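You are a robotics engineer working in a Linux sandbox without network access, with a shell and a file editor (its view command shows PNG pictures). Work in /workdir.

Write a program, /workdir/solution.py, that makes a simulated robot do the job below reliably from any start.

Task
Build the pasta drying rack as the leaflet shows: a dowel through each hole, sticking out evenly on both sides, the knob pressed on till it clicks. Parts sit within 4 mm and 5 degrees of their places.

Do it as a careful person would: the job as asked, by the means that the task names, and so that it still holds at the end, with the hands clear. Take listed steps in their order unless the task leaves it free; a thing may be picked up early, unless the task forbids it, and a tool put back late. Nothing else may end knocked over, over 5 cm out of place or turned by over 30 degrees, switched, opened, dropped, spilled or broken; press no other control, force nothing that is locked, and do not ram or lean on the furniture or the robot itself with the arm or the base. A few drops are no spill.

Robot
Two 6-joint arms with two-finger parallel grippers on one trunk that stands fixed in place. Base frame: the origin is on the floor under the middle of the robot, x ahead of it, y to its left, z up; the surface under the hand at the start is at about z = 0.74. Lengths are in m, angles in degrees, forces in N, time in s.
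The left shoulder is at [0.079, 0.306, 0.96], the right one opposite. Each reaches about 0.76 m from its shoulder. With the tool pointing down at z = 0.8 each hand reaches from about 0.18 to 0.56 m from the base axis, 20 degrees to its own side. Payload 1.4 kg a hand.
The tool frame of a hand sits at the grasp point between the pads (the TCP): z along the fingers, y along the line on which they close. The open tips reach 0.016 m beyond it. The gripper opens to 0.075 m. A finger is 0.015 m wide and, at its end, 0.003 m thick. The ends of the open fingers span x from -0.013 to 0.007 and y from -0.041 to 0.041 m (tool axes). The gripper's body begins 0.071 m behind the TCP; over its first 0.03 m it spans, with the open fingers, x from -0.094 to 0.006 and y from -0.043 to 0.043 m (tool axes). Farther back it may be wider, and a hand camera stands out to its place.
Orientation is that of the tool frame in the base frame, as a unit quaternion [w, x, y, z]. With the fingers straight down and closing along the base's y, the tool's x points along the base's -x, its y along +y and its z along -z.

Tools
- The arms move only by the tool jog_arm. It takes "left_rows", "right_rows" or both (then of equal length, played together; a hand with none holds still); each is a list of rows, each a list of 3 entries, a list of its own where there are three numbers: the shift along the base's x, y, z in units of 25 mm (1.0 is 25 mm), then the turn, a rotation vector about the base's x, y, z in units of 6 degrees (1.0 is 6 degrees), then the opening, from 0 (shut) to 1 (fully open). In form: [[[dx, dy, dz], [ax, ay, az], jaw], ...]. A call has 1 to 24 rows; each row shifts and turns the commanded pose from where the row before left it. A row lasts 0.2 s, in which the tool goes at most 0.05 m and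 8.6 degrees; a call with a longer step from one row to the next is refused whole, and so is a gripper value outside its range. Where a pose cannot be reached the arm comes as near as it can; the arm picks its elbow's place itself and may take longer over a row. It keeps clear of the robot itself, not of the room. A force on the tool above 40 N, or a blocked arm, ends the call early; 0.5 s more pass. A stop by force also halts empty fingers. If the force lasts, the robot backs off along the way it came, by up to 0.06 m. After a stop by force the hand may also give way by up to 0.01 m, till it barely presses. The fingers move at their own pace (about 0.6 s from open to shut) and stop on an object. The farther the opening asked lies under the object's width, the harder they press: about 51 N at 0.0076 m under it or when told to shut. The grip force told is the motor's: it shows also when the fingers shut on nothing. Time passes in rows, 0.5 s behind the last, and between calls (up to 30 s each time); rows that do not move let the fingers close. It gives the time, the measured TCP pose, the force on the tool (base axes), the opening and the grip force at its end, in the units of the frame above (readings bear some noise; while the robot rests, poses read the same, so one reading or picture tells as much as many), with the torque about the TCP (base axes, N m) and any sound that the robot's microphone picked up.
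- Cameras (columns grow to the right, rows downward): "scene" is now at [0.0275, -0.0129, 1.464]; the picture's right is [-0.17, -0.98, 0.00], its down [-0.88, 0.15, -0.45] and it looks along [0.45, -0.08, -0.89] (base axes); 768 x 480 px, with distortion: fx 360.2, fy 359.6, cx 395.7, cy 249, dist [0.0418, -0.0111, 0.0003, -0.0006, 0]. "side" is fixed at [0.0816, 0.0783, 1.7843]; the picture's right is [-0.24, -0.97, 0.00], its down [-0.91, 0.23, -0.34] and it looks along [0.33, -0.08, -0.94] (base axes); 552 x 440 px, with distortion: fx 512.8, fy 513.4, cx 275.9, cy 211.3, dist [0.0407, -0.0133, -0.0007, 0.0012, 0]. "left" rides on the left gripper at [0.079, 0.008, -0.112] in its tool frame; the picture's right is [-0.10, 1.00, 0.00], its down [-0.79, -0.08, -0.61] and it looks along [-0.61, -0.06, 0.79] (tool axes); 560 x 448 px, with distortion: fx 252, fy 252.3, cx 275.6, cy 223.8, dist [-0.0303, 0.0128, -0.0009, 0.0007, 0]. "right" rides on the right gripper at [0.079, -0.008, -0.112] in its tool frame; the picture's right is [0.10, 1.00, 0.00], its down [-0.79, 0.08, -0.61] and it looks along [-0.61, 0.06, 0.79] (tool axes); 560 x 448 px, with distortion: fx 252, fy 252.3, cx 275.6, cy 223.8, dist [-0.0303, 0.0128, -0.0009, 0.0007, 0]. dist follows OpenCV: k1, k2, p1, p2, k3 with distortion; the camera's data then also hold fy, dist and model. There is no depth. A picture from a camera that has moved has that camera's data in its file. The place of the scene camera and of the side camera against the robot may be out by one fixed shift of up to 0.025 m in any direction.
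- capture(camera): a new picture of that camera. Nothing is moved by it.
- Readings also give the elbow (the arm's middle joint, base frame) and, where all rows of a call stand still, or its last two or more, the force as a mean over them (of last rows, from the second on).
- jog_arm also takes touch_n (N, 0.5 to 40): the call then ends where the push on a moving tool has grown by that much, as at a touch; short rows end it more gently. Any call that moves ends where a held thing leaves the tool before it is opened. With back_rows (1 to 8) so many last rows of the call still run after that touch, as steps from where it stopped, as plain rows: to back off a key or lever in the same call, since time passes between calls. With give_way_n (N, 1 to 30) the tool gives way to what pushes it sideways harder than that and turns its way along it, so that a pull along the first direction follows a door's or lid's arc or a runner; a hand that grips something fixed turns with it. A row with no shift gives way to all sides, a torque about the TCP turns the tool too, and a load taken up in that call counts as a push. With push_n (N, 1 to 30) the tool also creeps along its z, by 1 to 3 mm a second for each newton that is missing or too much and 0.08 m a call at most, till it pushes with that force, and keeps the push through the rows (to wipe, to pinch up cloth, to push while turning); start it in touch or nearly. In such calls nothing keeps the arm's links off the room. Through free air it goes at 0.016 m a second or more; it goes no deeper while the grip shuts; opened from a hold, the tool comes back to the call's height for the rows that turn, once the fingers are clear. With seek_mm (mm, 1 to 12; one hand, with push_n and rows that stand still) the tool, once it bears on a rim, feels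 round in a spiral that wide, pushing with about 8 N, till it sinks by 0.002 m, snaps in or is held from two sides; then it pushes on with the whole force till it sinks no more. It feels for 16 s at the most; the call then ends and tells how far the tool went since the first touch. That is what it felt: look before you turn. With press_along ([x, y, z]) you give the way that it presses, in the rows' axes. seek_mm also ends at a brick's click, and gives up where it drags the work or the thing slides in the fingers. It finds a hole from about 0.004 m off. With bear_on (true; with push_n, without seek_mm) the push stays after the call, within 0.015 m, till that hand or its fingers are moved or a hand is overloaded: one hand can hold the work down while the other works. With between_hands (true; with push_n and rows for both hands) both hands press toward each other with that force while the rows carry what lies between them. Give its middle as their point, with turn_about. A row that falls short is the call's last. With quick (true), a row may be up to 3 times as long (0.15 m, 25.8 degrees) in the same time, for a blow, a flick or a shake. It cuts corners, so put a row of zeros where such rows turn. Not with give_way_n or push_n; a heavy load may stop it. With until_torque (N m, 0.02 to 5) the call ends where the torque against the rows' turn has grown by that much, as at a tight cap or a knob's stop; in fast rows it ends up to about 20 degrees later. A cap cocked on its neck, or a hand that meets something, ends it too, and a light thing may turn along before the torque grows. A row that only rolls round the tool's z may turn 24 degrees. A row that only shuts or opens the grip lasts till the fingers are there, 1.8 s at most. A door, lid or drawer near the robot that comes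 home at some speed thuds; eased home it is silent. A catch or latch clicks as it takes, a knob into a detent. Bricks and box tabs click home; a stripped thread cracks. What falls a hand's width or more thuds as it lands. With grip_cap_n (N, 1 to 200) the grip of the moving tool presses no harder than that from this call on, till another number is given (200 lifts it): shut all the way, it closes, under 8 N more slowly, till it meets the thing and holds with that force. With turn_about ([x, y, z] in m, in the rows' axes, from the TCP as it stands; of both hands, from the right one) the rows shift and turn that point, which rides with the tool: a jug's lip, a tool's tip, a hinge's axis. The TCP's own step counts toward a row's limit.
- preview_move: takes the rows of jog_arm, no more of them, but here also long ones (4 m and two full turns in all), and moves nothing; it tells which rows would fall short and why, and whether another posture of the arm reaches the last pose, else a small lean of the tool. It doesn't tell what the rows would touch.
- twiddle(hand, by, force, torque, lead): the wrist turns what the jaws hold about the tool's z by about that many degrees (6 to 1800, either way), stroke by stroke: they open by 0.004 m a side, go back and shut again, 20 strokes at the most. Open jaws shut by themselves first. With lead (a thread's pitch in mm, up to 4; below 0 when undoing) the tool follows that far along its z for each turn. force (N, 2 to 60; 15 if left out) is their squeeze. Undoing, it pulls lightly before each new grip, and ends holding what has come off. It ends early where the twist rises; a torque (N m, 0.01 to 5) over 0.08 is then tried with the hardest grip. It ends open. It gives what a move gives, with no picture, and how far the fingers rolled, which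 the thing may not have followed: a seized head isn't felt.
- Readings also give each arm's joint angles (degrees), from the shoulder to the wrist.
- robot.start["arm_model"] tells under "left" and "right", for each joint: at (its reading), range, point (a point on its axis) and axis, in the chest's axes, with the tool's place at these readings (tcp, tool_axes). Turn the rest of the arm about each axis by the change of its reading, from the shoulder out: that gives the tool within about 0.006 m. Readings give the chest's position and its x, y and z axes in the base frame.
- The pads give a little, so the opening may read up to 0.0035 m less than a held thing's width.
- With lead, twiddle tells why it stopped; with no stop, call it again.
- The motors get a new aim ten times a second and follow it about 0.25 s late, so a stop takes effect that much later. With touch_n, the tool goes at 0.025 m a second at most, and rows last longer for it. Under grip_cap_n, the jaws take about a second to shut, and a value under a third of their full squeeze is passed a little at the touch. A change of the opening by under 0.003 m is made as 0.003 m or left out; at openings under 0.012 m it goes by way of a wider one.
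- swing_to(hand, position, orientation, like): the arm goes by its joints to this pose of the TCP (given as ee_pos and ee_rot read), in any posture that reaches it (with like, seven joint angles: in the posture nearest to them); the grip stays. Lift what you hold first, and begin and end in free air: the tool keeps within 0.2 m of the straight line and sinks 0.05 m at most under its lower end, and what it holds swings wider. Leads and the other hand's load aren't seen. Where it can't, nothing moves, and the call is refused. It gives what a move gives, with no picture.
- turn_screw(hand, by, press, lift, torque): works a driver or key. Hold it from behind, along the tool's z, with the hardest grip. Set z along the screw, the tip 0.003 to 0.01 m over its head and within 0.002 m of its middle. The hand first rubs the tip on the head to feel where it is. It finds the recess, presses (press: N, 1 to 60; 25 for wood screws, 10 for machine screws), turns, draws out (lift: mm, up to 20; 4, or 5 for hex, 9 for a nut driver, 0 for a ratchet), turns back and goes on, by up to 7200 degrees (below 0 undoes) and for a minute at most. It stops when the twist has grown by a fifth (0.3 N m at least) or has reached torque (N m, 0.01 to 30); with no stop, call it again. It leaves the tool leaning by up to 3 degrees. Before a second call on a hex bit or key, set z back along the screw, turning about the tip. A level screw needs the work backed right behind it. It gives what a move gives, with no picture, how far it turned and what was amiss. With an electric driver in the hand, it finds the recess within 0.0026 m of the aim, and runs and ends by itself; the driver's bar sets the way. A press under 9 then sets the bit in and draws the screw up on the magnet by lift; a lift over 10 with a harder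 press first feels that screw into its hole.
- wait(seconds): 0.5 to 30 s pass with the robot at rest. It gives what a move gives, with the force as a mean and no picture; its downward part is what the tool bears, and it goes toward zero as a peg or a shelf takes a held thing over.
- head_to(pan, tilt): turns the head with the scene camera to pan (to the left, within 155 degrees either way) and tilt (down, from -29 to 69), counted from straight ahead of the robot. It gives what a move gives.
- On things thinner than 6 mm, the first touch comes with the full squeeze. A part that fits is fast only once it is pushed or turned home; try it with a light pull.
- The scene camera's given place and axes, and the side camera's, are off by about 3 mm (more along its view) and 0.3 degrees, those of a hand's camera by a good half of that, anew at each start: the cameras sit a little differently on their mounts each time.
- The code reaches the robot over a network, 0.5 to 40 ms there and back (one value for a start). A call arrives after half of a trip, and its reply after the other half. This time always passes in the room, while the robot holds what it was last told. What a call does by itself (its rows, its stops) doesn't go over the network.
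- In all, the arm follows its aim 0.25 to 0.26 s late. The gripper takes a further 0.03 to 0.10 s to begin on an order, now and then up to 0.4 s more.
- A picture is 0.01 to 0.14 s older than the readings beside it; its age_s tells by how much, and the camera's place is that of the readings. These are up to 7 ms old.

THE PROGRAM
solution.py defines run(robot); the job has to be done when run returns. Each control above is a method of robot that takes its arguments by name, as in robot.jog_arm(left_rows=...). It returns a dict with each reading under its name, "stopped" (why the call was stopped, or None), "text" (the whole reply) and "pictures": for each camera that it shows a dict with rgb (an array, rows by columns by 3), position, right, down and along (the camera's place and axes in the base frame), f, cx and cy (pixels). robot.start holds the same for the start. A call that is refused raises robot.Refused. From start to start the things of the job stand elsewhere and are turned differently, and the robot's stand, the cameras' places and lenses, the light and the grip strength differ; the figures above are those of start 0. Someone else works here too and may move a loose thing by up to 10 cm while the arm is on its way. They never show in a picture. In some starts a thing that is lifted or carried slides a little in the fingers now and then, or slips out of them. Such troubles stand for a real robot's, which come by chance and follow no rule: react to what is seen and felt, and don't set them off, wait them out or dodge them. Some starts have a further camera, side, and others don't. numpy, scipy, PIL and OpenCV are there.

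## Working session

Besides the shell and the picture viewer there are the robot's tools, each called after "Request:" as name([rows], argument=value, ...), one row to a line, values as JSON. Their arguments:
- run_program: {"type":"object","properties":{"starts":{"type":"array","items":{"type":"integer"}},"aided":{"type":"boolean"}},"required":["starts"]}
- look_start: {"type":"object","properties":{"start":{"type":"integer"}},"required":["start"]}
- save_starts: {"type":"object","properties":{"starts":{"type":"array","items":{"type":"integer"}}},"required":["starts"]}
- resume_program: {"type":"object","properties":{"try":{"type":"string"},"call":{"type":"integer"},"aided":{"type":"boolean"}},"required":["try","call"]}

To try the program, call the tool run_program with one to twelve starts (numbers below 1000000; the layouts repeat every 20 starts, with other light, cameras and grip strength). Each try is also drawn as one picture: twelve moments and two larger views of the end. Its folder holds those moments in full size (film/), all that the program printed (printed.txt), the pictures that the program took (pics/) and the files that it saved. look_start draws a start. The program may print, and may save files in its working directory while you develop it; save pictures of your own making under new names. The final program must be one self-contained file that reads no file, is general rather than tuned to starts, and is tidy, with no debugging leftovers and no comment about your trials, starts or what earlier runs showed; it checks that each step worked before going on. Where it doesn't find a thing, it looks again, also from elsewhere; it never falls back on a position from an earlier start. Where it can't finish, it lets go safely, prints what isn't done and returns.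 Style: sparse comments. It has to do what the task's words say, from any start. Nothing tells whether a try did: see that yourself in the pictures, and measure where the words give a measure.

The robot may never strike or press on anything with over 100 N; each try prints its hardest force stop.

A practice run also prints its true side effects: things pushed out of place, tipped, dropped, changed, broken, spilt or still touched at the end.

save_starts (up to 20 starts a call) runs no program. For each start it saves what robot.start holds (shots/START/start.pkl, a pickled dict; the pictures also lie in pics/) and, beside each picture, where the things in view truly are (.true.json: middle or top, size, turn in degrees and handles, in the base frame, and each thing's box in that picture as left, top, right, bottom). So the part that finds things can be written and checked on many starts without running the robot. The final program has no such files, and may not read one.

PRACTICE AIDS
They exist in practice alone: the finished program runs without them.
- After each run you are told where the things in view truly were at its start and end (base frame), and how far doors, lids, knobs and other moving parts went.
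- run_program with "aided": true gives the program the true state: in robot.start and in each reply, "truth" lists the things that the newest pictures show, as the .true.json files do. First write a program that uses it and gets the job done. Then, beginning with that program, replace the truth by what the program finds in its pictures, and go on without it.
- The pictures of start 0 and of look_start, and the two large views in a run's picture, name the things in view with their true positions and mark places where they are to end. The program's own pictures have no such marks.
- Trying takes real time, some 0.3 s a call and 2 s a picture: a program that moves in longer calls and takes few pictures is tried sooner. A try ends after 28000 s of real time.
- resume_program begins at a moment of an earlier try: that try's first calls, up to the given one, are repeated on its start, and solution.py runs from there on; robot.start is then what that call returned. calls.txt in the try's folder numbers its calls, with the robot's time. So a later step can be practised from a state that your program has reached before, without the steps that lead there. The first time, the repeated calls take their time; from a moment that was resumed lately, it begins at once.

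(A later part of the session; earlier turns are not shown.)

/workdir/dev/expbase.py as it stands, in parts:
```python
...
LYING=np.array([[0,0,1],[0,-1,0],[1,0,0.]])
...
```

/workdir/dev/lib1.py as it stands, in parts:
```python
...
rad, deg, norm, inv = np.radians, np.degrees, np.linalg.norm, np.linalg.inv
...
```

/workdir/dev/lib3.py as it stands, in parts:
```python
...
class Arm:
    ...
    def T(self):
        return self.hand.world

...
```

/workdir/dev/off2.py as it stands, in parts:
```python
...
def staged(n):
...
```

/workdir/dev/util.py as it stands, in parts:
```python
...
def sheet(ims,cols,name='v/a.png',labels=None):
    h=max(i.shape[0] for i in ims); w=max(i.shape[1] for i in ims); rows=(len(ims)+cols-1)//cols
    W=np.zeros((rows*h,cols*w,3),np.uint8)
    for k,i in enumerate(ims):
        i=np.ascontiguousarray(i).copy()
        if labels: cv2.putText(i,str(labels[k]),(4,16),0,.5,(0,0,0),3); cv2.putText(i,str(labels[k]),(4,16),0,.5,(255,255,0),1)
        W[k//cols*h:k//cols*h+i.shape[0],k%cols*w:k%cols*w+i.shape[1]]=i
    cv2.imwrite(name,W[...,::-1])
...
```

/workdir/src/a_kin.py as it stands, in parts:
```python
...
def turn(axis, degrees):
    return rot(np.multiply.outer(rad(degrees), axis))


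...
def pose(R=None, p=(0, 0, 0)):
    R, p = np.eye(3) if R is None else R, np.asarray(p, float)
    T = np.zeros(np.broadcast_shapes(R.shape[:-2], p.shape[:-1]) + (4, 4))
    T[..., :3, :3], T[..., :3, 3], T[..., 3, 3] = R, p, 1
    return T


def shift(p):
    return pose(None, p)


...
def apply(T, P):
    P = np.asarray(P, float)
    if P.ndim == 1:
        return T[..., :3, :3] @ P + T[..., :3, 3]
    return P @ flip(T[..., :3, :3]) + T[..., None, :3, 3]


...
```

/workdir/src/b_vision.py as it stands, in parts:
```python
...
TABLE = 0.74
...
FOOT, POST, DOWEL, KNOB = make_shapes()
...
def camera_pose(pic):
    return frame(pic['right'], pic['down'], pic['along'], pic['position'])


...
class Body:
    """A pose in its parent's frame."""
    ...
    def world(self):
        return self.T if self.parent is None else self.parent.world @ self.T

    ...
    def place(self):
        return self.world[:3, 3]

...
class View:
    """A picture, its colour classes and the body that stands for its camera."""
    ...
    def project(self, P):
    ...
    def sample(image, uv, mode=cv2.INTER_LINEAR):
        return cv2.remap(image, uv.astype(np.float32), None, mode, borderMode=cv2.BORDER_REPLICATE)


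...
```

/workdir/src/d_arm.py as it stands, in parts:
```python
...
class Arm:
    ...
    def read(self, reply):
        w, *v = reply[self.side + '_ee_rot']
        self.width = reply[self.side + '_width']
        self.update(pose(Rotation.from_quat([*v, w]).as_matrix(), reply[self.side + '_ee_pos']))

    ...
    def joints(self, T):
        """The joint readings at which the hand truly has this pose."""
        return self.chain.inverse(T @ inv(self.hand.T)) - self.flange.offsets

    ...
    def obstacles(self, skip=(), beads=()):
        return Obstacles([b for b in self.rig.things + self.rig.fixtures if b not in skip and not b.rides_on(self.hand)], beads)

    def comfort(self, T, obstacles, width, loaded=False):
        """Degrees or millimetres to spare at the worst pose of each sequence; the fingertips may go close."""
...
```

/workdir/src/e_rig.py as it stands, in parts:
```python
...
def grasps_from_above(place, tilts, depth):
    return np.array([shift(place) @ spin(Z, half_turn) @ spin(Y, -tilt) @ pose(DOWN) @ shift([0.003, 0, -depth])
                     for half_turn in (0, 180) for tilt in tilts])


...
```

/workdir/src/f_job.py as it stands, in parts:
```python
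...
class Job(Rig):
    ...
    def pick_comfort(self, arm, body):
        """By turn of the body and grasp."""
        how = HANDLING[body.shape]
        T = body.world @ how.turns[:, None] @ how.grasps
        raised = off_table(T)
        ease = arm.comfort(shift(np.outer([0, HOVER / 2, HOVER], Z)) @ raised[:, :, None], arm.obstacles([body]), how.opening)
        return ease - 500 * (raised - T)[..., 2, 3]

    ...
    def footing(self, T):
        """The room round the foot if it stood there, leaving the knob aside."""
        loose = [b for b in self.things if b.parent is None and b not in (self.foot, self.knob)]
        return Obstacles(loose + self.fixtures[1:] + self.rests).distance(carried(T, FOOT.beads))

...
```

```bash
cd /workdir; for f in dev/off2.py dev/an18.py dev/expbase.py dev/sh.py dev/util.py dev/mk.sh; do echo "#### $f"; cat $f; done; ls dev runs
```

```text
#### dev/off2.py
import pickle,sys,time,json,glob
exec(''.join(open(f).read() for f in sorted(glob.glob('/workdir/src/[a-f]_*.py'))))
exec(open('/workdir/dev/util.py').read())
class Fake:
    Refused=KeyError
    def __init__(s,n): s.start=pickle.load(open(f'/workdir/shots/{n}/start.pkl','rb'))
def truth(n):
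    T={}
    for f in sorted(glob.glob(f'/workdir/shots/{n}/pics/*.true.json')):
        for o in json.load(open(f))['things']: T[(o['name'],tuple(np.round(o['centre'],3)))]=o
    return list(T.values())
FRONT={0:.585,9:.68,10:.66,11:.53,17:.63}
def staged(n):
    j=Job(Fake(n)); k=0; front=FRONT.get(n)
    for o in truth(n):
        c=np.array(o['centre']); m=o['name']
        if m=='rack foot': j.foot.T=pose(turn(Z,o['yaw']),[*c[:2],TABLE])
        if m=='rack post': R=turn(Z,o['yaw']+90)@LYING; j.post.T=pose(R,c-R@[0,0,.141])
        if m=='red knob': j.knob.T=shift(c)
        if m=='long dowel': j.dowels[k].T=pose(turn(Z,o['yaw']),c); k+=1
        if m=='leaflet': front=c[0]-.093
    j.missing=[]
    for a in j.arms: a.update(a.chain.forward(PARKED)[0]); a.aim=a.told
    j.picture=lambda a=None:None; j.observe=lambda *a:[]
    globals()['find_leaflet']=lambda v:(1,shift([front,0,TABLE]))
    j.furnish(); j.front=front
    return j
#### dev/an18.py
exec(open('/workdir/dev/off2.py').read())
for n in map(int,sys.argv[1:]):
    j=staged(n); t=time.time(); spot=j.choose_spot(); t=time.time()-t
    s='%2d front %.3f spot %s %4.0f move %3.0f c%.0f knob %.0f %.0fs |'%(n,j.front,spot[:2,3],deg(np.arctan2(spot[1,0],spot[0,0])),1e3*norm(spot[:3,3]-j.foot.place),j.rehearse(spot,-99),j.knob_comfort(spot,j.knob.T),t)
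    p=j.plan([j.foot],None,spot@spin(Z,[0,180])); s+=' F%s%.0f'%(p.arm.side[0] if p.arm else '-',p.comfort)
    j.foot.T=spot; j.knob.T=shift(-Z)
    for k in range(-1,8):
        host,bodies,seats=(j.foot,[j.post],SEATED) if k<0 else (j.post,j.spare_dowels(),threaded(k))
        p=j.plan(bodies,host,seats)
        if not p.body: s+=' FAIL'; break
        p.body.parent,p.body.T=host,p.seat; c=p.arm.side[0]
        s+=' %s%.0f'%(c.upper() if k>=0 and p.body.world[0,0]<0 else c,p.comfort)
    print(s,flush=True)
#### dev/expbase.py

import pickle
np.set_printoptions(precision=2,suppress=True,linewidth=170)
def d6(d): return np.r_[d[:3]*1e3,deg(d[3:])].round(2)
def overlay(v,scale=2):
    im=cv2.resize(np.clip(v.rgb,0,255).astype(np.uint8),None,fx=scale,fy=scale,interpolation=cv2.INTER_CUBIC)
    for b,o in v.found.items():
        uv=v.project(apply(b.world,o.points))
        for u,h,c in zip(uv,o.hit,o.covered):
            x,y=np.round((u+.5)*scale-.5).astype(int); im[max(y,0):y+2,max(x,0):x+2]=(0,255,0) if h else (0,120,255) if c else (255,0,255)
    return im
LYING=np.array([[0,0,1],[0,-1,0],[1,0,0.]])
class W: pass
def from_truth(rig,truth):
    w=W(); B=rig.belief; w.dowels=[]; w.n=0; flat=spread([2,2,.3],[.1,.1,1])
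    for o in truth:
        c=np.array(o['centre']); n=o['name']
        if n=='rack foot': w.foot=B.forget(Body(pose(turn(Z,o['yaw']),[*c[:2],TABLE]),None,FOOT),flat)
        if n=='rack post':
            R=turn(Z,o['yaw']+90)@LYING; w.post=B.forget(Body(pose(R,c-R@[0,0,.141]),None,POST),spread([2,3,.3],[.1,.1,1]))
        if n=='red knob': w.knob=B.forget(Body(pose(None,c),None,KNOB),flat)
        if n=='long dowel': w.dowels.append(B.forget(Body(pose(turn(Z,(o['yaw']+90)%180-90),c),None,DOWEL),spread([2,2,.7],[.1,.3,1])))
    w.all=[w.foot,w.post,w.knob]+w.dowels; rig.things=w.all
    lf=[o for o in truth if o['name']=='leaflet']; x=lf[0]['centre'][0]-.093 if lf else w.post.place[0]+.32
    rig.fixtures.append(fixture([0,-.6,0],[.05,.6,.31],pose(turn(Y,29),[x,0,TABLE])))
    rig.fixtures.append(fixture([.1,max(d.place[1] for d in w.dowels)+.05,0],[.8,1,.83]))
    return w
def look(rig,w,arms,bodies,tag=''):
    vs=[rig.picture(a) for a in arms]; chi=rig.belief.fit(vs,bodies,w.all)
    for v,a in zip(vs,arms):
        cv2.imwrite(f'o{w.n:02d}_{a.side if a else "scene"}.jpg',overlay(v)[...,::-1]); w.n+=1
    print(w.n-1,tag,'chi %.0f'%chi,[[(c,round(s,2)) for c,s in (support(v,b) for b in bodies[:3])] for v in vs])
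_call=Rig.call
STD=('time','left_','right_','chest','head pan','left joints allow','right joints allow')
def _logged(self,name,**kw):
    r=_call(self,name,**kw); odd=[l for l in r['text'].split('\n') if not l.startswith(STD)]
    if odd or r['stopped']: print('   !!',r['stopped'],odd,[k for k in r if not k.startswith(STD) and k not in('text','stopped','pictures','truth')])
    return r
Rig.call=_logged
def tool_down(p,yaw=0,tilt=0): return pose(turn(Z,yaw)@turn(Y,-tilt)@DOWN,p)

def watch(rig,w,a,points,score,bodies,tag,**kw):
    Q,E=a.viewpoints(points,**kw); print('views',len(Q))
    for k in np.argsort(-(score(E)-.3*travel(Q,a.q)))[:5]:
        try: a.go(Q[k]); break
        except Trouble as e: print(e)
    look(rig,w,[a],bodies,tag)
def calib(rig,w):
    look(rig,w,[None],w.all,'scene')
    for a in rig.arms:
        for k in range(3):
            q=a.q.copy(); Q,E=a.viewpoints([w.foot.place+.03*Z,apply(w.post.world,[0,0,.14])],.25,.35)
            a.go(Q[np.argmax(np.minimum(norm(Q-q,axis=1),1.5)+np.random.default_rng(k).uniform(size=len(Q))*.3)]); look(rig,w,[a],w.all,'cal')
        print(deg(a.flange.offsets),d6(gap(a.eye.T,a.mount)))
        a.go(PARKED)
def begin(robot):
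    rig=Rig(robot)
    for a in rig.arms: a.follow([PARKED])
    rig.call('head_to',pan=-5,tilt=60); rig.call('wait',seconds=.5)
    w=from_truth(rig,robot.capture(camera='scene').get('truth') or rig.reply['truth'])
    calib(rig,w); return rig,w

import io,glob
class Pk(pickle.Pickler):
    def persistent_id(self,o):
        for n in('FOOT','POST','DOWEL','KNOB'):
            if o is globals()[n]: return n
        if isinstance(o,type) and globals().get(o.__name__) is o: return o.__name__
        if o is self.robot: return 'robot'
class Up(pickle.Unpickler):
    def persistent_load(self,n): return self.robot if n=='robot' else globals()[n]
def save_state(rig,w,name):
    with open(name+'.pkl','wb') as f: p=Pk(f); p.robot=rig.robot; p.dump((rig,w))
    print('checkpoint',name,'time',rig.reply['time'])
def load_state(robot,run,name):
    u=Up(open(glob.glob(f'/workdir/runs/{run}*/{name}.pkl')[0],'rb')); u.robot=robot; return u.load()
#### dev/sh.py
import sys,glob,cv2,numpy as np
exec(open('/workdir/dev/util.py').read())
d=glob.glob(f'/workdir/runs/{sys.argv[1]}*')[0]; sc=float(sys.argv[2]); cols=int(sys.argv[3])
fs=[f for n in sys.argv[4:] for f in sorted(glob.glob(f'{d}/o{int(n):02d}_*')+glob.glob(f'{d}/o{int(n):03d}_*'))]
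fs=list(dict.fromkeys(fs))
sheet([cv2.resize(cv2.imread(f)[...,::-1],None,fx=sc,fy=sc,interpolation=cv2.INTER_AREA) for f in fs],cols,'/workdir/v/a.png',[f.split('/')[-1] for f in fs])
#### dev/util.py
import pickle, glob, json, time, sys
np.set_printoptions(precision=3,suppress=True,linewidth=170)
def overlay(v,bodies=None,scale=2):
    im=cv2.resize(np.clip(v.rgb,0,255).astype(np.uint8),None,fx=scale,fy=scale,interpolation=cv2.INTER_CUBIC)
    for b,o in v.found.items():
        uv=v.project(apply(b.world,o.points))
        for u,h,c in zip(uv,o.hit,o.covered):
            x,y=np.round((u+.5)*scale-.5).astype(int); im[max(y,0):y+2,max(x,0):x+2]=(0,255,0) if h else (0,120,255) if c else (255,0,255)
    return im
def sheet(ims,cols,name='v/a.png',labels=None):
    h=max(i.shape[0] for i in ims); w=max(i.shape[1] for i in ims); rows=(len(ims)+cols-1)//cols
    W=np.zeros((rows*h,cols*w,3),np.uint8)
    for k,i in enumerate(ims):
        i=np.ascontiguousarray(i).copy()
        if labels: cv2.putText(i,str(labels[k]),(4,16),0,.5,(0,0,0),3); cv2.putText(i,str(labels[k]),(4,16),0,.5,(255,255,0),1)
        W[k//cols*h:k//cols*h+i.shape[0],k%cols*w:k%cols*w+i.shape[1]]=i
    cv2.imwrite(name,W[...,::-1])
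def d6(d): return np.r_[d[:3]*1e3,deg(d[3:])].round(2)
#### dev/mk.sh
#!/bin/bash
cd /workdir; cat src/[a-f]_*.py > solution.py; for f in "$@"; do cat dev/$f.py >> solution.py; done
dev:
an1.pkl
an1.py
an10.py
an11.py
an12.py
an13.py
an14.py
an15.py
an16.py
an17.py
an18.py
an2.py
an3.py
an4.py
an5.py
an6.py
col.py
exp1.py
exp10.py
exp11.py
exp12.py
exp13.py
exp14.py
exp2.py
exp3.py
exp4.py
exp5.py
exp6.py
exp7.py
exp8.py
exp9.py
exp9b.py
expbase.py
geo0.py
kin0.py
lib1.py
lib2.py
lib2_old.py
lib2b.py
lib3.py
mk.sh
off.py
off2.py
sh.py
t1.py
t_kin.py
util.py

runs:
002_start1
003_start8
004_start8
005_start18
006_start8
007_start2
007_start7
008_start8
009_start9
010_start9
011_start8
012_start9
013_start9
014_start9
015_start9
016_start9
017_start9
018_start9
019_start9
020_start9
021_start9
022_start9
023_start9
```

View /workdir/start0/pics/000_scene.png

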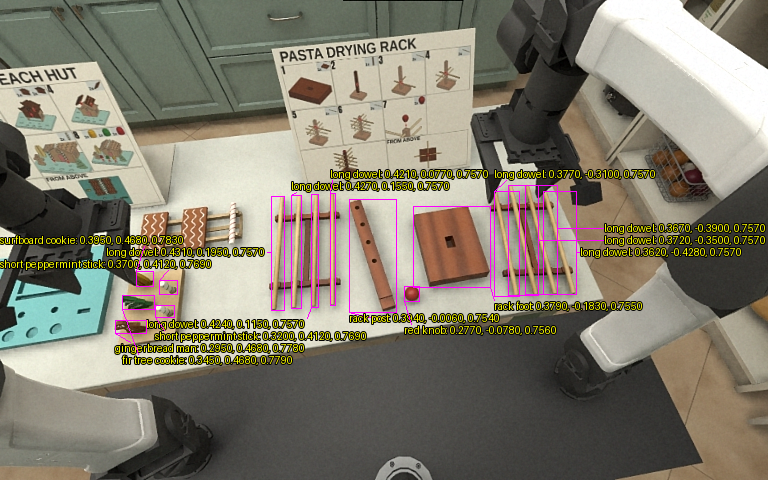

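```bash
cd /workdir; (timeout 550 python dev/an18.py 0 1 2 3 4 5 6 7 8 9 > /tmp/a.txt 2>&1 &  timeout 550 python dev/an18.py 10 11 12 13 14 15 16 17 18 19 > /tmp/b.txt 2>&1; wait); cat /tmp/a.txt /tmp/b.txt
```

```text
 0 front 0.585 spot [ 0.448 -0.145]   45 move  79 c13 knob 13 2s | Fr20 l9 r13 r13 r13 r13 L13 R13 L13 R13
 1 front 0.541 spot [ 0.367 -0.096]   45 move  39 c11 knob -99 2s | Fr15 l7 L8 R13 L13 R13 L13 R13 L13 R13
 2 front 0.492 spot [ 0.31  -0.176]   45 move  57 c10 knob -99 2s | Fr20 l6 R13 R13 L13 R13 L13 R13 R11 R13
 3 front 0.530 spot [ 0.301 -0.052]   84 move   0 c-8 knob -99 0s | Fl20 l-2 R13 L-12 R9 R9 L5 L12 L7 R7
 4 front 0.490 spot [ 0.31  -0.023]   45 move  46 c9 knob -99 1s | Fr20 l5 L13 R13 L13 R13 L13 R13 L13 R13
 5 front 0.488 spot [ 0.32  -0.137]   45 move  54 c6 knob -99 4s | Fr-7 l10 R2 R13 L13 R13 L13 R13 L13 R13
 6 front 0.531 spot [ 0.35  -0.133]   45 move  41 c14 knob -99 3s | Fr5 l10 L13 R13 L13 R13 L13 R13 L13 R13
 7 front 0.486 spot [ 0.31 -0.04]   45 move  44 c10 knob -99 2s | Fl16 l6 L9 R13 L13 R13 L13 R13 L13 R8
 8 front 0.586 spot [ 0.37  -0.024]   45 move  71 c14 knob -99 3s | Fr-5 l10 L13 R13 L13 R13 L13 R13 L13 R13
 9 front 0.680 spot [ 0.568 -0.059]   45 move  10 c0 knob 2 1s | Fr12 l-4 r13 l13 r13 l13 r13 l13 r13 l13
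10 front 0.660 spot [ 0.456 -0.109]  -94 move   0 c-19 knob -99 1s | Fr20 l-23 R13 r-1 R13 r13 L13 r13 L13 l13
11 front 0.530 spot [ 0.314 -0.156]   45 move   9 c14 knob -99 4s | Fr20 l10 L13 R13 L13 R13 L13 R13 L13 R13
12 front 0.601 spot [0.416 0.035]   45 move  47 c14 knob 2 1s | Fl20 l10 L13 R13 L13 R13 L13 R13 L13 R13
13 front 0.588 spot [ 0.423 -0.038]   45 move  42 c14 knob -99 2s | Fl-7 l10 L13 R13 L13 R13 L13 R13 L13 r13
14 front 0.501 spot [ 0.33  -0.087]   45 move  52 c9 knob -99 3s | Fr20 l10 L5 R13 L13 R13 L13 R13 L13 R13
15 front 0.591 spot [ 0.377 -0.032]   45 move  26 c14 knob -99 1s | Fr20 l10 L13 R13 L13 R13 L13 R13 L13 R13
16 front 0.524 spot [ 0.341 -0.135]   45 move  10 c12 knob -99 5s | Fr20 l8 L13 R13 L13 R13 L13 R13 L13 R13
17 front 0.630 spot [ 0.511 -0.044]   45 move  17 c10 knob 13 1s | Fr20 l6 r13 l13 l13 l13 r13 l13 r13 l9
18 front 0.632 spot [ 0.416 -0.015]   45 move  70 c8 knob -99 1s | Fr20 l4 L13 R13 r13 l13 r13 l13 r13 l13
19 front 0.490 spot [ 0.31  -0.083]   45 move  36 c10 knob -99 2s | Fr20 l6 L13 R13 L13 R13 L13 R13 L13 R13
```

```bash
cd /workdir; cat > /tmp/lay.py <<'E'
exec(open('/workdir/dev/off2.py').read())
for n in range(20):
    j=staged(n)
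    ys=sorted(d.place[1] for d in j.dowels)
    xs=[d.place[0] for d in sorted(j.dowels,key=lambda d:d.place[1])]
    print(n,'front %.3f'%j.front,'foot',j.foot.place[:2],'%.0f'%deg(np.arctan2(j.foot.T[1,0],j.foot.T[0,0])),'post',apply(j.post.T,[0,0,.141])[:2],'knob',j.knob.place[:2],'R %.2f..%.2f x%.2f'%(ys[0],ys[3],xs[1]),'L %.2f..%.2f x%.2f'%(ys[4],ys[7],xs[5]))
E
python /tmp/lay.py
```

```text
0 front 0.585 foot [ 0.379 -0.183] -179 post [ 0.394 -0.006] knob [ 0.277 -0.078] R -0.43..-0.31 x0.37 L 0.08..0.20 x0.42
1 front 0.541 foot [ 0.405 -0.09 ] -105 post [0.339 0.059] knob [ 0.249 -0.128] R -0.36..-0.24 x0.35 L 0.13..0.25 x0.33
2 front 0.492 foot [ 0.26  -0.149] -175 post [ 0.327 -0.03 ] knob [ 0.396 -0.23 ] R -0.45..-0.33 x0.28 L 0.06..0.18 x0.29
3 front 0.530 foot [ 0.301 -0.052] 84 post [0.351 0.07 ] knob [ 0.459 -0.069] R -0.31..-0.19 x0.34 L 0.16..0.28 x0.34
4 front 0.490 foot [ 0.353 -0.007] -102 post [0.314 0.12 ] knob [ 0.222 -0.118] R -0.30..-0.18 x0.28 L 0.21..0.33 x0.31
5 front 0.488 foot [ 0.368 -0.112] -90 post [0.298 0.03 ] knob [ 0.269 -0.143] R -0.43..-0.32 x0.32 L 0.09..0.21 x0.28
6 front 0.531 foot [ 0.382 -0.107] -85 post [0.354 0.026] knob [ 0.259 -0.117] R -0.40..-0.28 x0.32 L 0.10..0.21 x0.36
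7 front 0.486 foot [ 0.282 -0.006] -84 post [0.298 0.127] knob [ 0.326 -0.149] R -0.33..-0.21 x0.33 L 0.21..0.33 x0.28
8 front 0.586 foot [ 0.44  -0.035] -89 post [0.39  0.114] knob [ 0.336 -0.035] R -0.30..-0.18 x0.42 L 0.19..0.30 x0.39
9 front 0.680 foot [ 0.558 -0.061] -127 post [0.493 0.107] knob [ 0.361 -0.004] R -0.33..-0.21 x0.48 L 0.20..0.32 x0.51
10 front 0.660 foot [ 0.456 -0.109] -94 post [0.487 0.031] knob [ 0.581 -0.126] R -0.42..-0.30 x0.47 L 0.11..0.22 x0.44
11 front 0.530 foot [ 0.305 -0.154] 22 post [ 0.343 -0.019] knob [ 0.446 -0.279] R -0.47..-0.35 x0.35 L 0.05..0.17 x0.38
12 front 0.601 foot [0.462 0.044] 157 post [0.363 0.175] knob [ 0.312 -0.045] R -0.29..-0.17 x0.40 L 0.26..0.38 x0.43
13 front 0.588 foot [ 0.456 -0.011] -90 post [0.38  0.123] knob [ 0.355 -0.059] R -0.32..-0.20 x0.46 L 0.21..0.33 x0.39
14 front 0.501 foot [ 0.375 -0.06 ] 166 post [0.293 0.068] knob [0.233 0.   ] R -0.38..-0.26 x0.32 L 0.16..0.28 x0.34
15 front 0.591 foot [ 0.399 -0.017] -85 post [0.388 0.113] knob [ 0.533 -0.047] R -0.33..-0.21 x0.40 L 0.20..0.32 x0.36
16 front 0.524 foot [ 0.346 -0.127] -90 post [0.341 0.022] knob [ 0.246 -0.215] R -0.44..-0.32 x0.34 L 0.11..0.22 x0.34
17 front 0.630 foot [ 0.498 -0.033] -9 post [0.464 0.103] knob [ 0.336 -0.06 ] R -0.31..-0.19 x0.46 L 0.17..0.29 x0.46
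18 front 0.632 foot [ 0.486 -0.009] -74 post [0.443 0.123] knob [ 0.311 -0.118] R -0.34..-0.22 x0.46 L 0.21..0.33 x0.47
19 front 0.490 foot [ 0.278 -0.066] -80 post [0.31  0.069] knob [ 0.431 -0.122] R -0.37..-0.25 x0.33 L 0.15..0.27 x0.32
```

```bash
cd /workdir; cat > /tmp/p.py <<'E'
exec(open('/workdir/dev/off2.py').read())
np.set_printoptions(precision=0,suppress=True,linewidth=200)
for n,sp in ((1,(.367,-.096)),(3,(.33,-.06)),(9,(.5,-.06)),(10,(.46,-.11)),(18,(.416,-.015))):
    j=staged(n); j.foot.T=pose(turn(Z,45),[*sp,TABLE]); j.knob.T=shift(-Z)
    print(n,'footing',j.footing(j.foot.T)*1e3)
    how=HANDLING[POST]
    strokes = shift(-np.outer(np.linspace(0, how.depth + STANDOFF, 5), how.way))
    path=(j.foot.world@SEATED)[:,None]@strokes
    for arm in j.arms:
        ease=j.pick_comfort(arm,j.post)[0]
        ob=arm.obstacles([j.post])
        fit=[]
        for g in how.grasps:
            T=path@g
            fit.append(arm.comfort(np.concatenate([T, T[:, :1] @ shift(-0.04 * Z)], 1), ob, how.opening).max())
        k=ease>-5
        print(arm.side,np.flatnonzero(k)); print(' ease',ease[k]); print(' fit ',np.array(fit)[k])
E
python /tmp/p.py
```

```text
1 footing 13.266501665115358
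left [0 1 2 3 4 5 6]
 ease [ 4.  6.  9. 10. 10. 10. 11.]
 fit  [ 24.  18.  -4. -22. -27. -29. -29.]
right [ 2  3  4  5  6 15]
 ease [ 9. 10. 10. 10. 11. -4.]
 fit  [-29. -30. -30. -30. -30.  -2.]
3 footing -3.07602836191654
left [0 1 2 3 4 5 6]
 ease [ 6.  6.  5.  3.  2. -0. -3.]
 fit  [ 19.  14. -12. -26. -29. -29. -30.]
right [ 2  3  4  5  6 15]
 ease [ 5.  3.  2. -0. -3. -2.]
 fit  [-29. -29. -30. -30. -30.  -5.]
9 footing 18.247956126928333
left [ 3  4  5  6 46]
 ease [10. 10. 10. 11. -1.]
 fit  [-13. -23. -27. -28. -29.]
right [ 6 15 20 21]
 ease [-3. -4. -0. -2.]
 fit  [-29.  20. -29. -29.]
10 footing 21.36303269863129
left [ 3  4  5  6 46]
 ease [-1.  9.  6.  3. -1.]
 fit  [-12. -23. -26. -28. -30.]
right [ 4  5  6 19 23]
 ease [-2.  6.  3. -4. -3.]
 fit  [-30. -30. -30. -29. -29.]
18 footing 17.91468793153763
left [1 2 3 4 5 6]
 ease [ 4.  9. 10.  8.  6.  2.]
 fit  [ 17.  -8. -24. -28. -29. -29.]
right [ 6 15 19 20 22 23]
 ease [ 2. -1. -1. -5. -4. -0.]
 fit  [-29.  14. -29. -30. -29. -29.]
```

```bash
cd /workdir; cat > /tmp/p.py <<'E'
exec(open('/workdir/dev/off2.py').read())
np.set_printoptions(precision=0,suppress=True,linewidth=200)
j=staged(9); print(deg(j.arms[0].chain.limits), deg(j.arms[0].chain.crook), j.arms[0].chain.upper*1e3,j.arms[0].chain.fore*1e3,j.arms[0].chain.link*1e3,j.arms[0].chain.wrist*1e3)
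for n,sp in ((9,(.5,-.06)),(9,(.5,-.1)),(10,(.46,-.11)),(18,(.44,-.03)),(3,(.35,-.06))):
    j=staged(n); j.foot.T=pose(turn(Z,45),[*sp,TABLE]); j.knob.T=shift(-Z)
    print(n,sp,'footing',j.footing(j.foot.T)*1e3)
    how=HANDLING[POST]
    strokes = shift(-np.outer(np.linspace(0, how.depth + STANDOFF, 5), how.way))
    path=(j.foot.world@SEATED)[:,None]@strokes
    arm=j.arms[0]; ob=arm.obstacles([j.post])
    for pl in (.09,.11,.13,.156,.18):
        G=pose(LYING.T) @ grasps_from_above([pl, 0, 0], range(-25, 16, 5), 0.002)[:9]
        HANDLING[POST]=how._replace(grasps=G)
        ease=j.pick_comfort(arm,j.post)[0]
        fit=[];qs=[]
        for g in G:
            T=path@g
            f=arm.comfort(np.concatenate([T, T[:, :1] @ shift(-0.04 * Z)], 1), ob, how.opening)
            fit.append(f.max()); qs.append(deg(arm.joints(T[f.argmax(),0])))
        print(pl,' ease',ease,' fit ',np.array(fit),qs[5])
E
python /tmp/p.py
```

```text
[[-148.  173.]
 [ -88.  118.]
 [   2.  175.]
 [ -88.   88.]
 [   2.  178.]
 [-118.  118.]] 13.76166212603474 264.0133827985249 252.31170401933738 74.03793466821811 [ -44.    0. -166.]
9 (0.5, -0.06) footing 18.247956126928333
0.09  ease [-21. -21.  -5.   7.   9.   9.   9.  10.  10.]  fit  [ 28.  25.  19.  10.  -1.  -6. -14. -19. -23.] [ 37.  54. 118. -82.  82.  -0.]
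0.11  ease [-21. -21. -21.  -6.   9.   9.   9.  10.  10.]  fit  [ 28.  26.  23.  16.   8.  -3. -11. -18. -22.] [ 37.  50. 119. -79.  82.  -0.]
0.13  ease [-21. -21. -21. -21.  -6.   9.   9.  10.  10.]  fit  [ 28.  27.  24.  19.  11.   1.  -9. -16. -21.] [ 37.  46. 120. -76.  82.  -0.]
0.156  ease [-21. -21. -21. -21. -21. -15.   8.  10.  10.]  fit  [ 29.  28.  26.  22.  15.   6.  -4. -13. -19.] [ 37.  41. 121. -72.  82.  -0.]
0.18  ease [-21. -21. -21. -21. -21. -20. -21.   5.  10.]  fit  [ 29.  28.  27.  24.  19.  11.   1.  -9. -17.] [ 37.  37. 121. -67.  82.  -0.]
9 (0.5, -0.1) footing -17.999986004084345
0.09  ease [-21. -21.  -5.   7.   9.   9.   9.  10.  10.]  fit  [ 28.  25.  19.  10.  -1.  -1.  -9. -16. -20.] [ 41.  57. 111. -77.  86.  -0.]
0.11  ease [-21. -21. -21.  -6.   9.   9.   9.  10.  10.]  fit  [ 28.  27.  24.  19.  11.   2.  -7. -14. -19.] [ 41.  53. 112. -75.  86.  -0.]
0.13  ease [-21. -21. -21. -21.  -6.   9.   9.  10.  10.]  fit  [ 29.  28.  25.  21.  14.   5.  -4. -12. -18.] [ 41.  49. 113. -72.  86.  -0.]
0.156  ease [-21. -21. -21. -21. -21. -15.   8.  10.  10.]  fit  [ 29.  28.  27.  23.  18.  10.   0.  -9. -16.] [ 41.  44. 114. -68.  86.  -0.]
0.18  ease [-21. -21. -21. -21. -21. -20. -21.   5.  10.]  fit  [ 28.  29.  27.  25.  21.  14.   4.  -5. -13.] [ 41.  40. 114. -64.  86.  -0.]
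10 (0.46, -0.11) footing 21.36303269863129
0.09  ease [-21. -21. -21. -21.   3.   8.   9.  10.  10.]  fit  [ 28.  25.  19.  10.  -1.  -5. -13. -19. -23.] [ 46.  55. 117. -82.  91.  -0.]
0.11  ease [-21. -21. -21. -21. -21.  -2.  -0.   1.   3.]  fit  [ 28.  26.  23.  17.   8.  -2. -11. -17. -22.] [ 46.  51. 118. -79.  91.  -0.]
0.13  ease [-21. -21. -21. -21. -21. -20.  -1.  -1.  -1.]  fit  [ 28.  27.  24.  19.  11.   2.  -8. -16. -21.] [ 46.  47. 119. -76.  91.  -0.]
0.156  ease [-21. -21. -21. -21. -21. -20. -21.  -1.  10.]  fit  [ 29.  28.  26.  22.  16.   6.  -4. -12. -19.] [ 46.  42. 120. -71.  91.  -0.]
0.18  ease [-21. -21. -21. -21. -21. -20. -21. -21.  -3.]  fit  [ 29.  28.  27.  24.  19.  11.   1.  -9. -16.] [ 46.  37. 120. -67.  91.  -0.]
18 (0.44, -0.03) footing 33.33126538991928
0.09  ease [-3.  5. 10. 10.  9.  9.  9. 10. 10.]  fit  [ 25.  22.  14.   4.  -8. -17. -23. -26. -27.] [ 39.  50. 135. -95.  84.  -0.]
0.11  ease [-10.  -0.   8.  10.   9.   9.   9.  10.  10.]  fit  [ 25.  23.  18.   8.  -4. -14. -21. -25. -27.] [ 39.  45. 136. -91.  84.  -0.]
0.13  ease [-21.  -8.   1.   2.   4.   5.   7.   9.  10.]  fit  [ 25.  24.  21.  13.   1. -10. -19. -24. -26.] [ 39.  40. 137. -87.  84.  -0.]
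0.156  ease [-21. -21. -15.   4.   9.   8.   7.   6.   6.]  fit  [ 26.  24.  23.  18.   8.  -4. -15. -21. -25.] [ 39.  34. 138. -82.  84.  -0.]
0.18  ease [-21. -21. -21. -21.   3.   9.   9.  10.  10.]  fit  [ 26.  25.  24.  22.  14.   3.  -9. -18. -24.] [ 39.  28. 138. -76.  84.  -0.]
3 (0.35, -0.06) footing -6.488358885049818
0.09  ease [-1.  4.  8. 10.  9.  9.  9. 10.  2.]  fit  [ 20.  18.   9.  -4. -15. -23. -26. -28. -29.] [  55.   50.  144. -104.  100.   -0.]
0.11  ease [-6. -3. -1.  1.  3.  5.  7.  8. 10.]  fit  [ 21.  19.  15.   2. -11. -20. -25. -27. -28.] [  55.   44.  146. -100.  100.   -0.]
0.13  ease [-10.  -9.  -7.  -6.  -5.  -4.  -2.  -1.   1.]  fit  [ 22.  19.  17.   9.  -5. -17. -23. -27. -28.] [ 55.  38. 147. -95. 100.  -0.]
0.156  ease [-6. -6. -6. -5. -5. -5. -6. -7. -8.]  fit  [ 23.  20.  18.  15.   4. -10. -20. -25. -27.] [ 55.  30. 148. -88. 100.  -0.]
0.18  ease [-10.  -0.   8.   8.   8.   7.   6.   5.   4.]  fit  [ 24.  22.  19.  17.  12.  -2. -15. -23. -26.] [ 55.  23. 148. -81. 100.  -0.]
```

```bash
cd /workdir; cat > /tmp/tv.py <<'E'
exec(open('/workdir/dev/off2.py').read())
ims=[]
for n in (3,10,5,7):
    j=staged(n); pic=j.robot.start['pictures']; name='side' if 'side' in pic else 'scene'
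    v=View(pic[name],Body(camera_pose(pic[name])),None)
    G=np.stack(np.meshgrid(0.7-np.arange(560)*.001,0.38-np.arange(860)*.001,indexing='ij'),-1)
    im=v.sample(v.rgb,v.project(np.dstack([G,np.full(G.shape[:2],.752)])))
    ims.append(np.clip(im,0,255).astype(np.uint8))
sheet(ims,2,'v/a.png',[3,10,5,7])
E
python /tmp/tv.py
```

```text
(no output)
```

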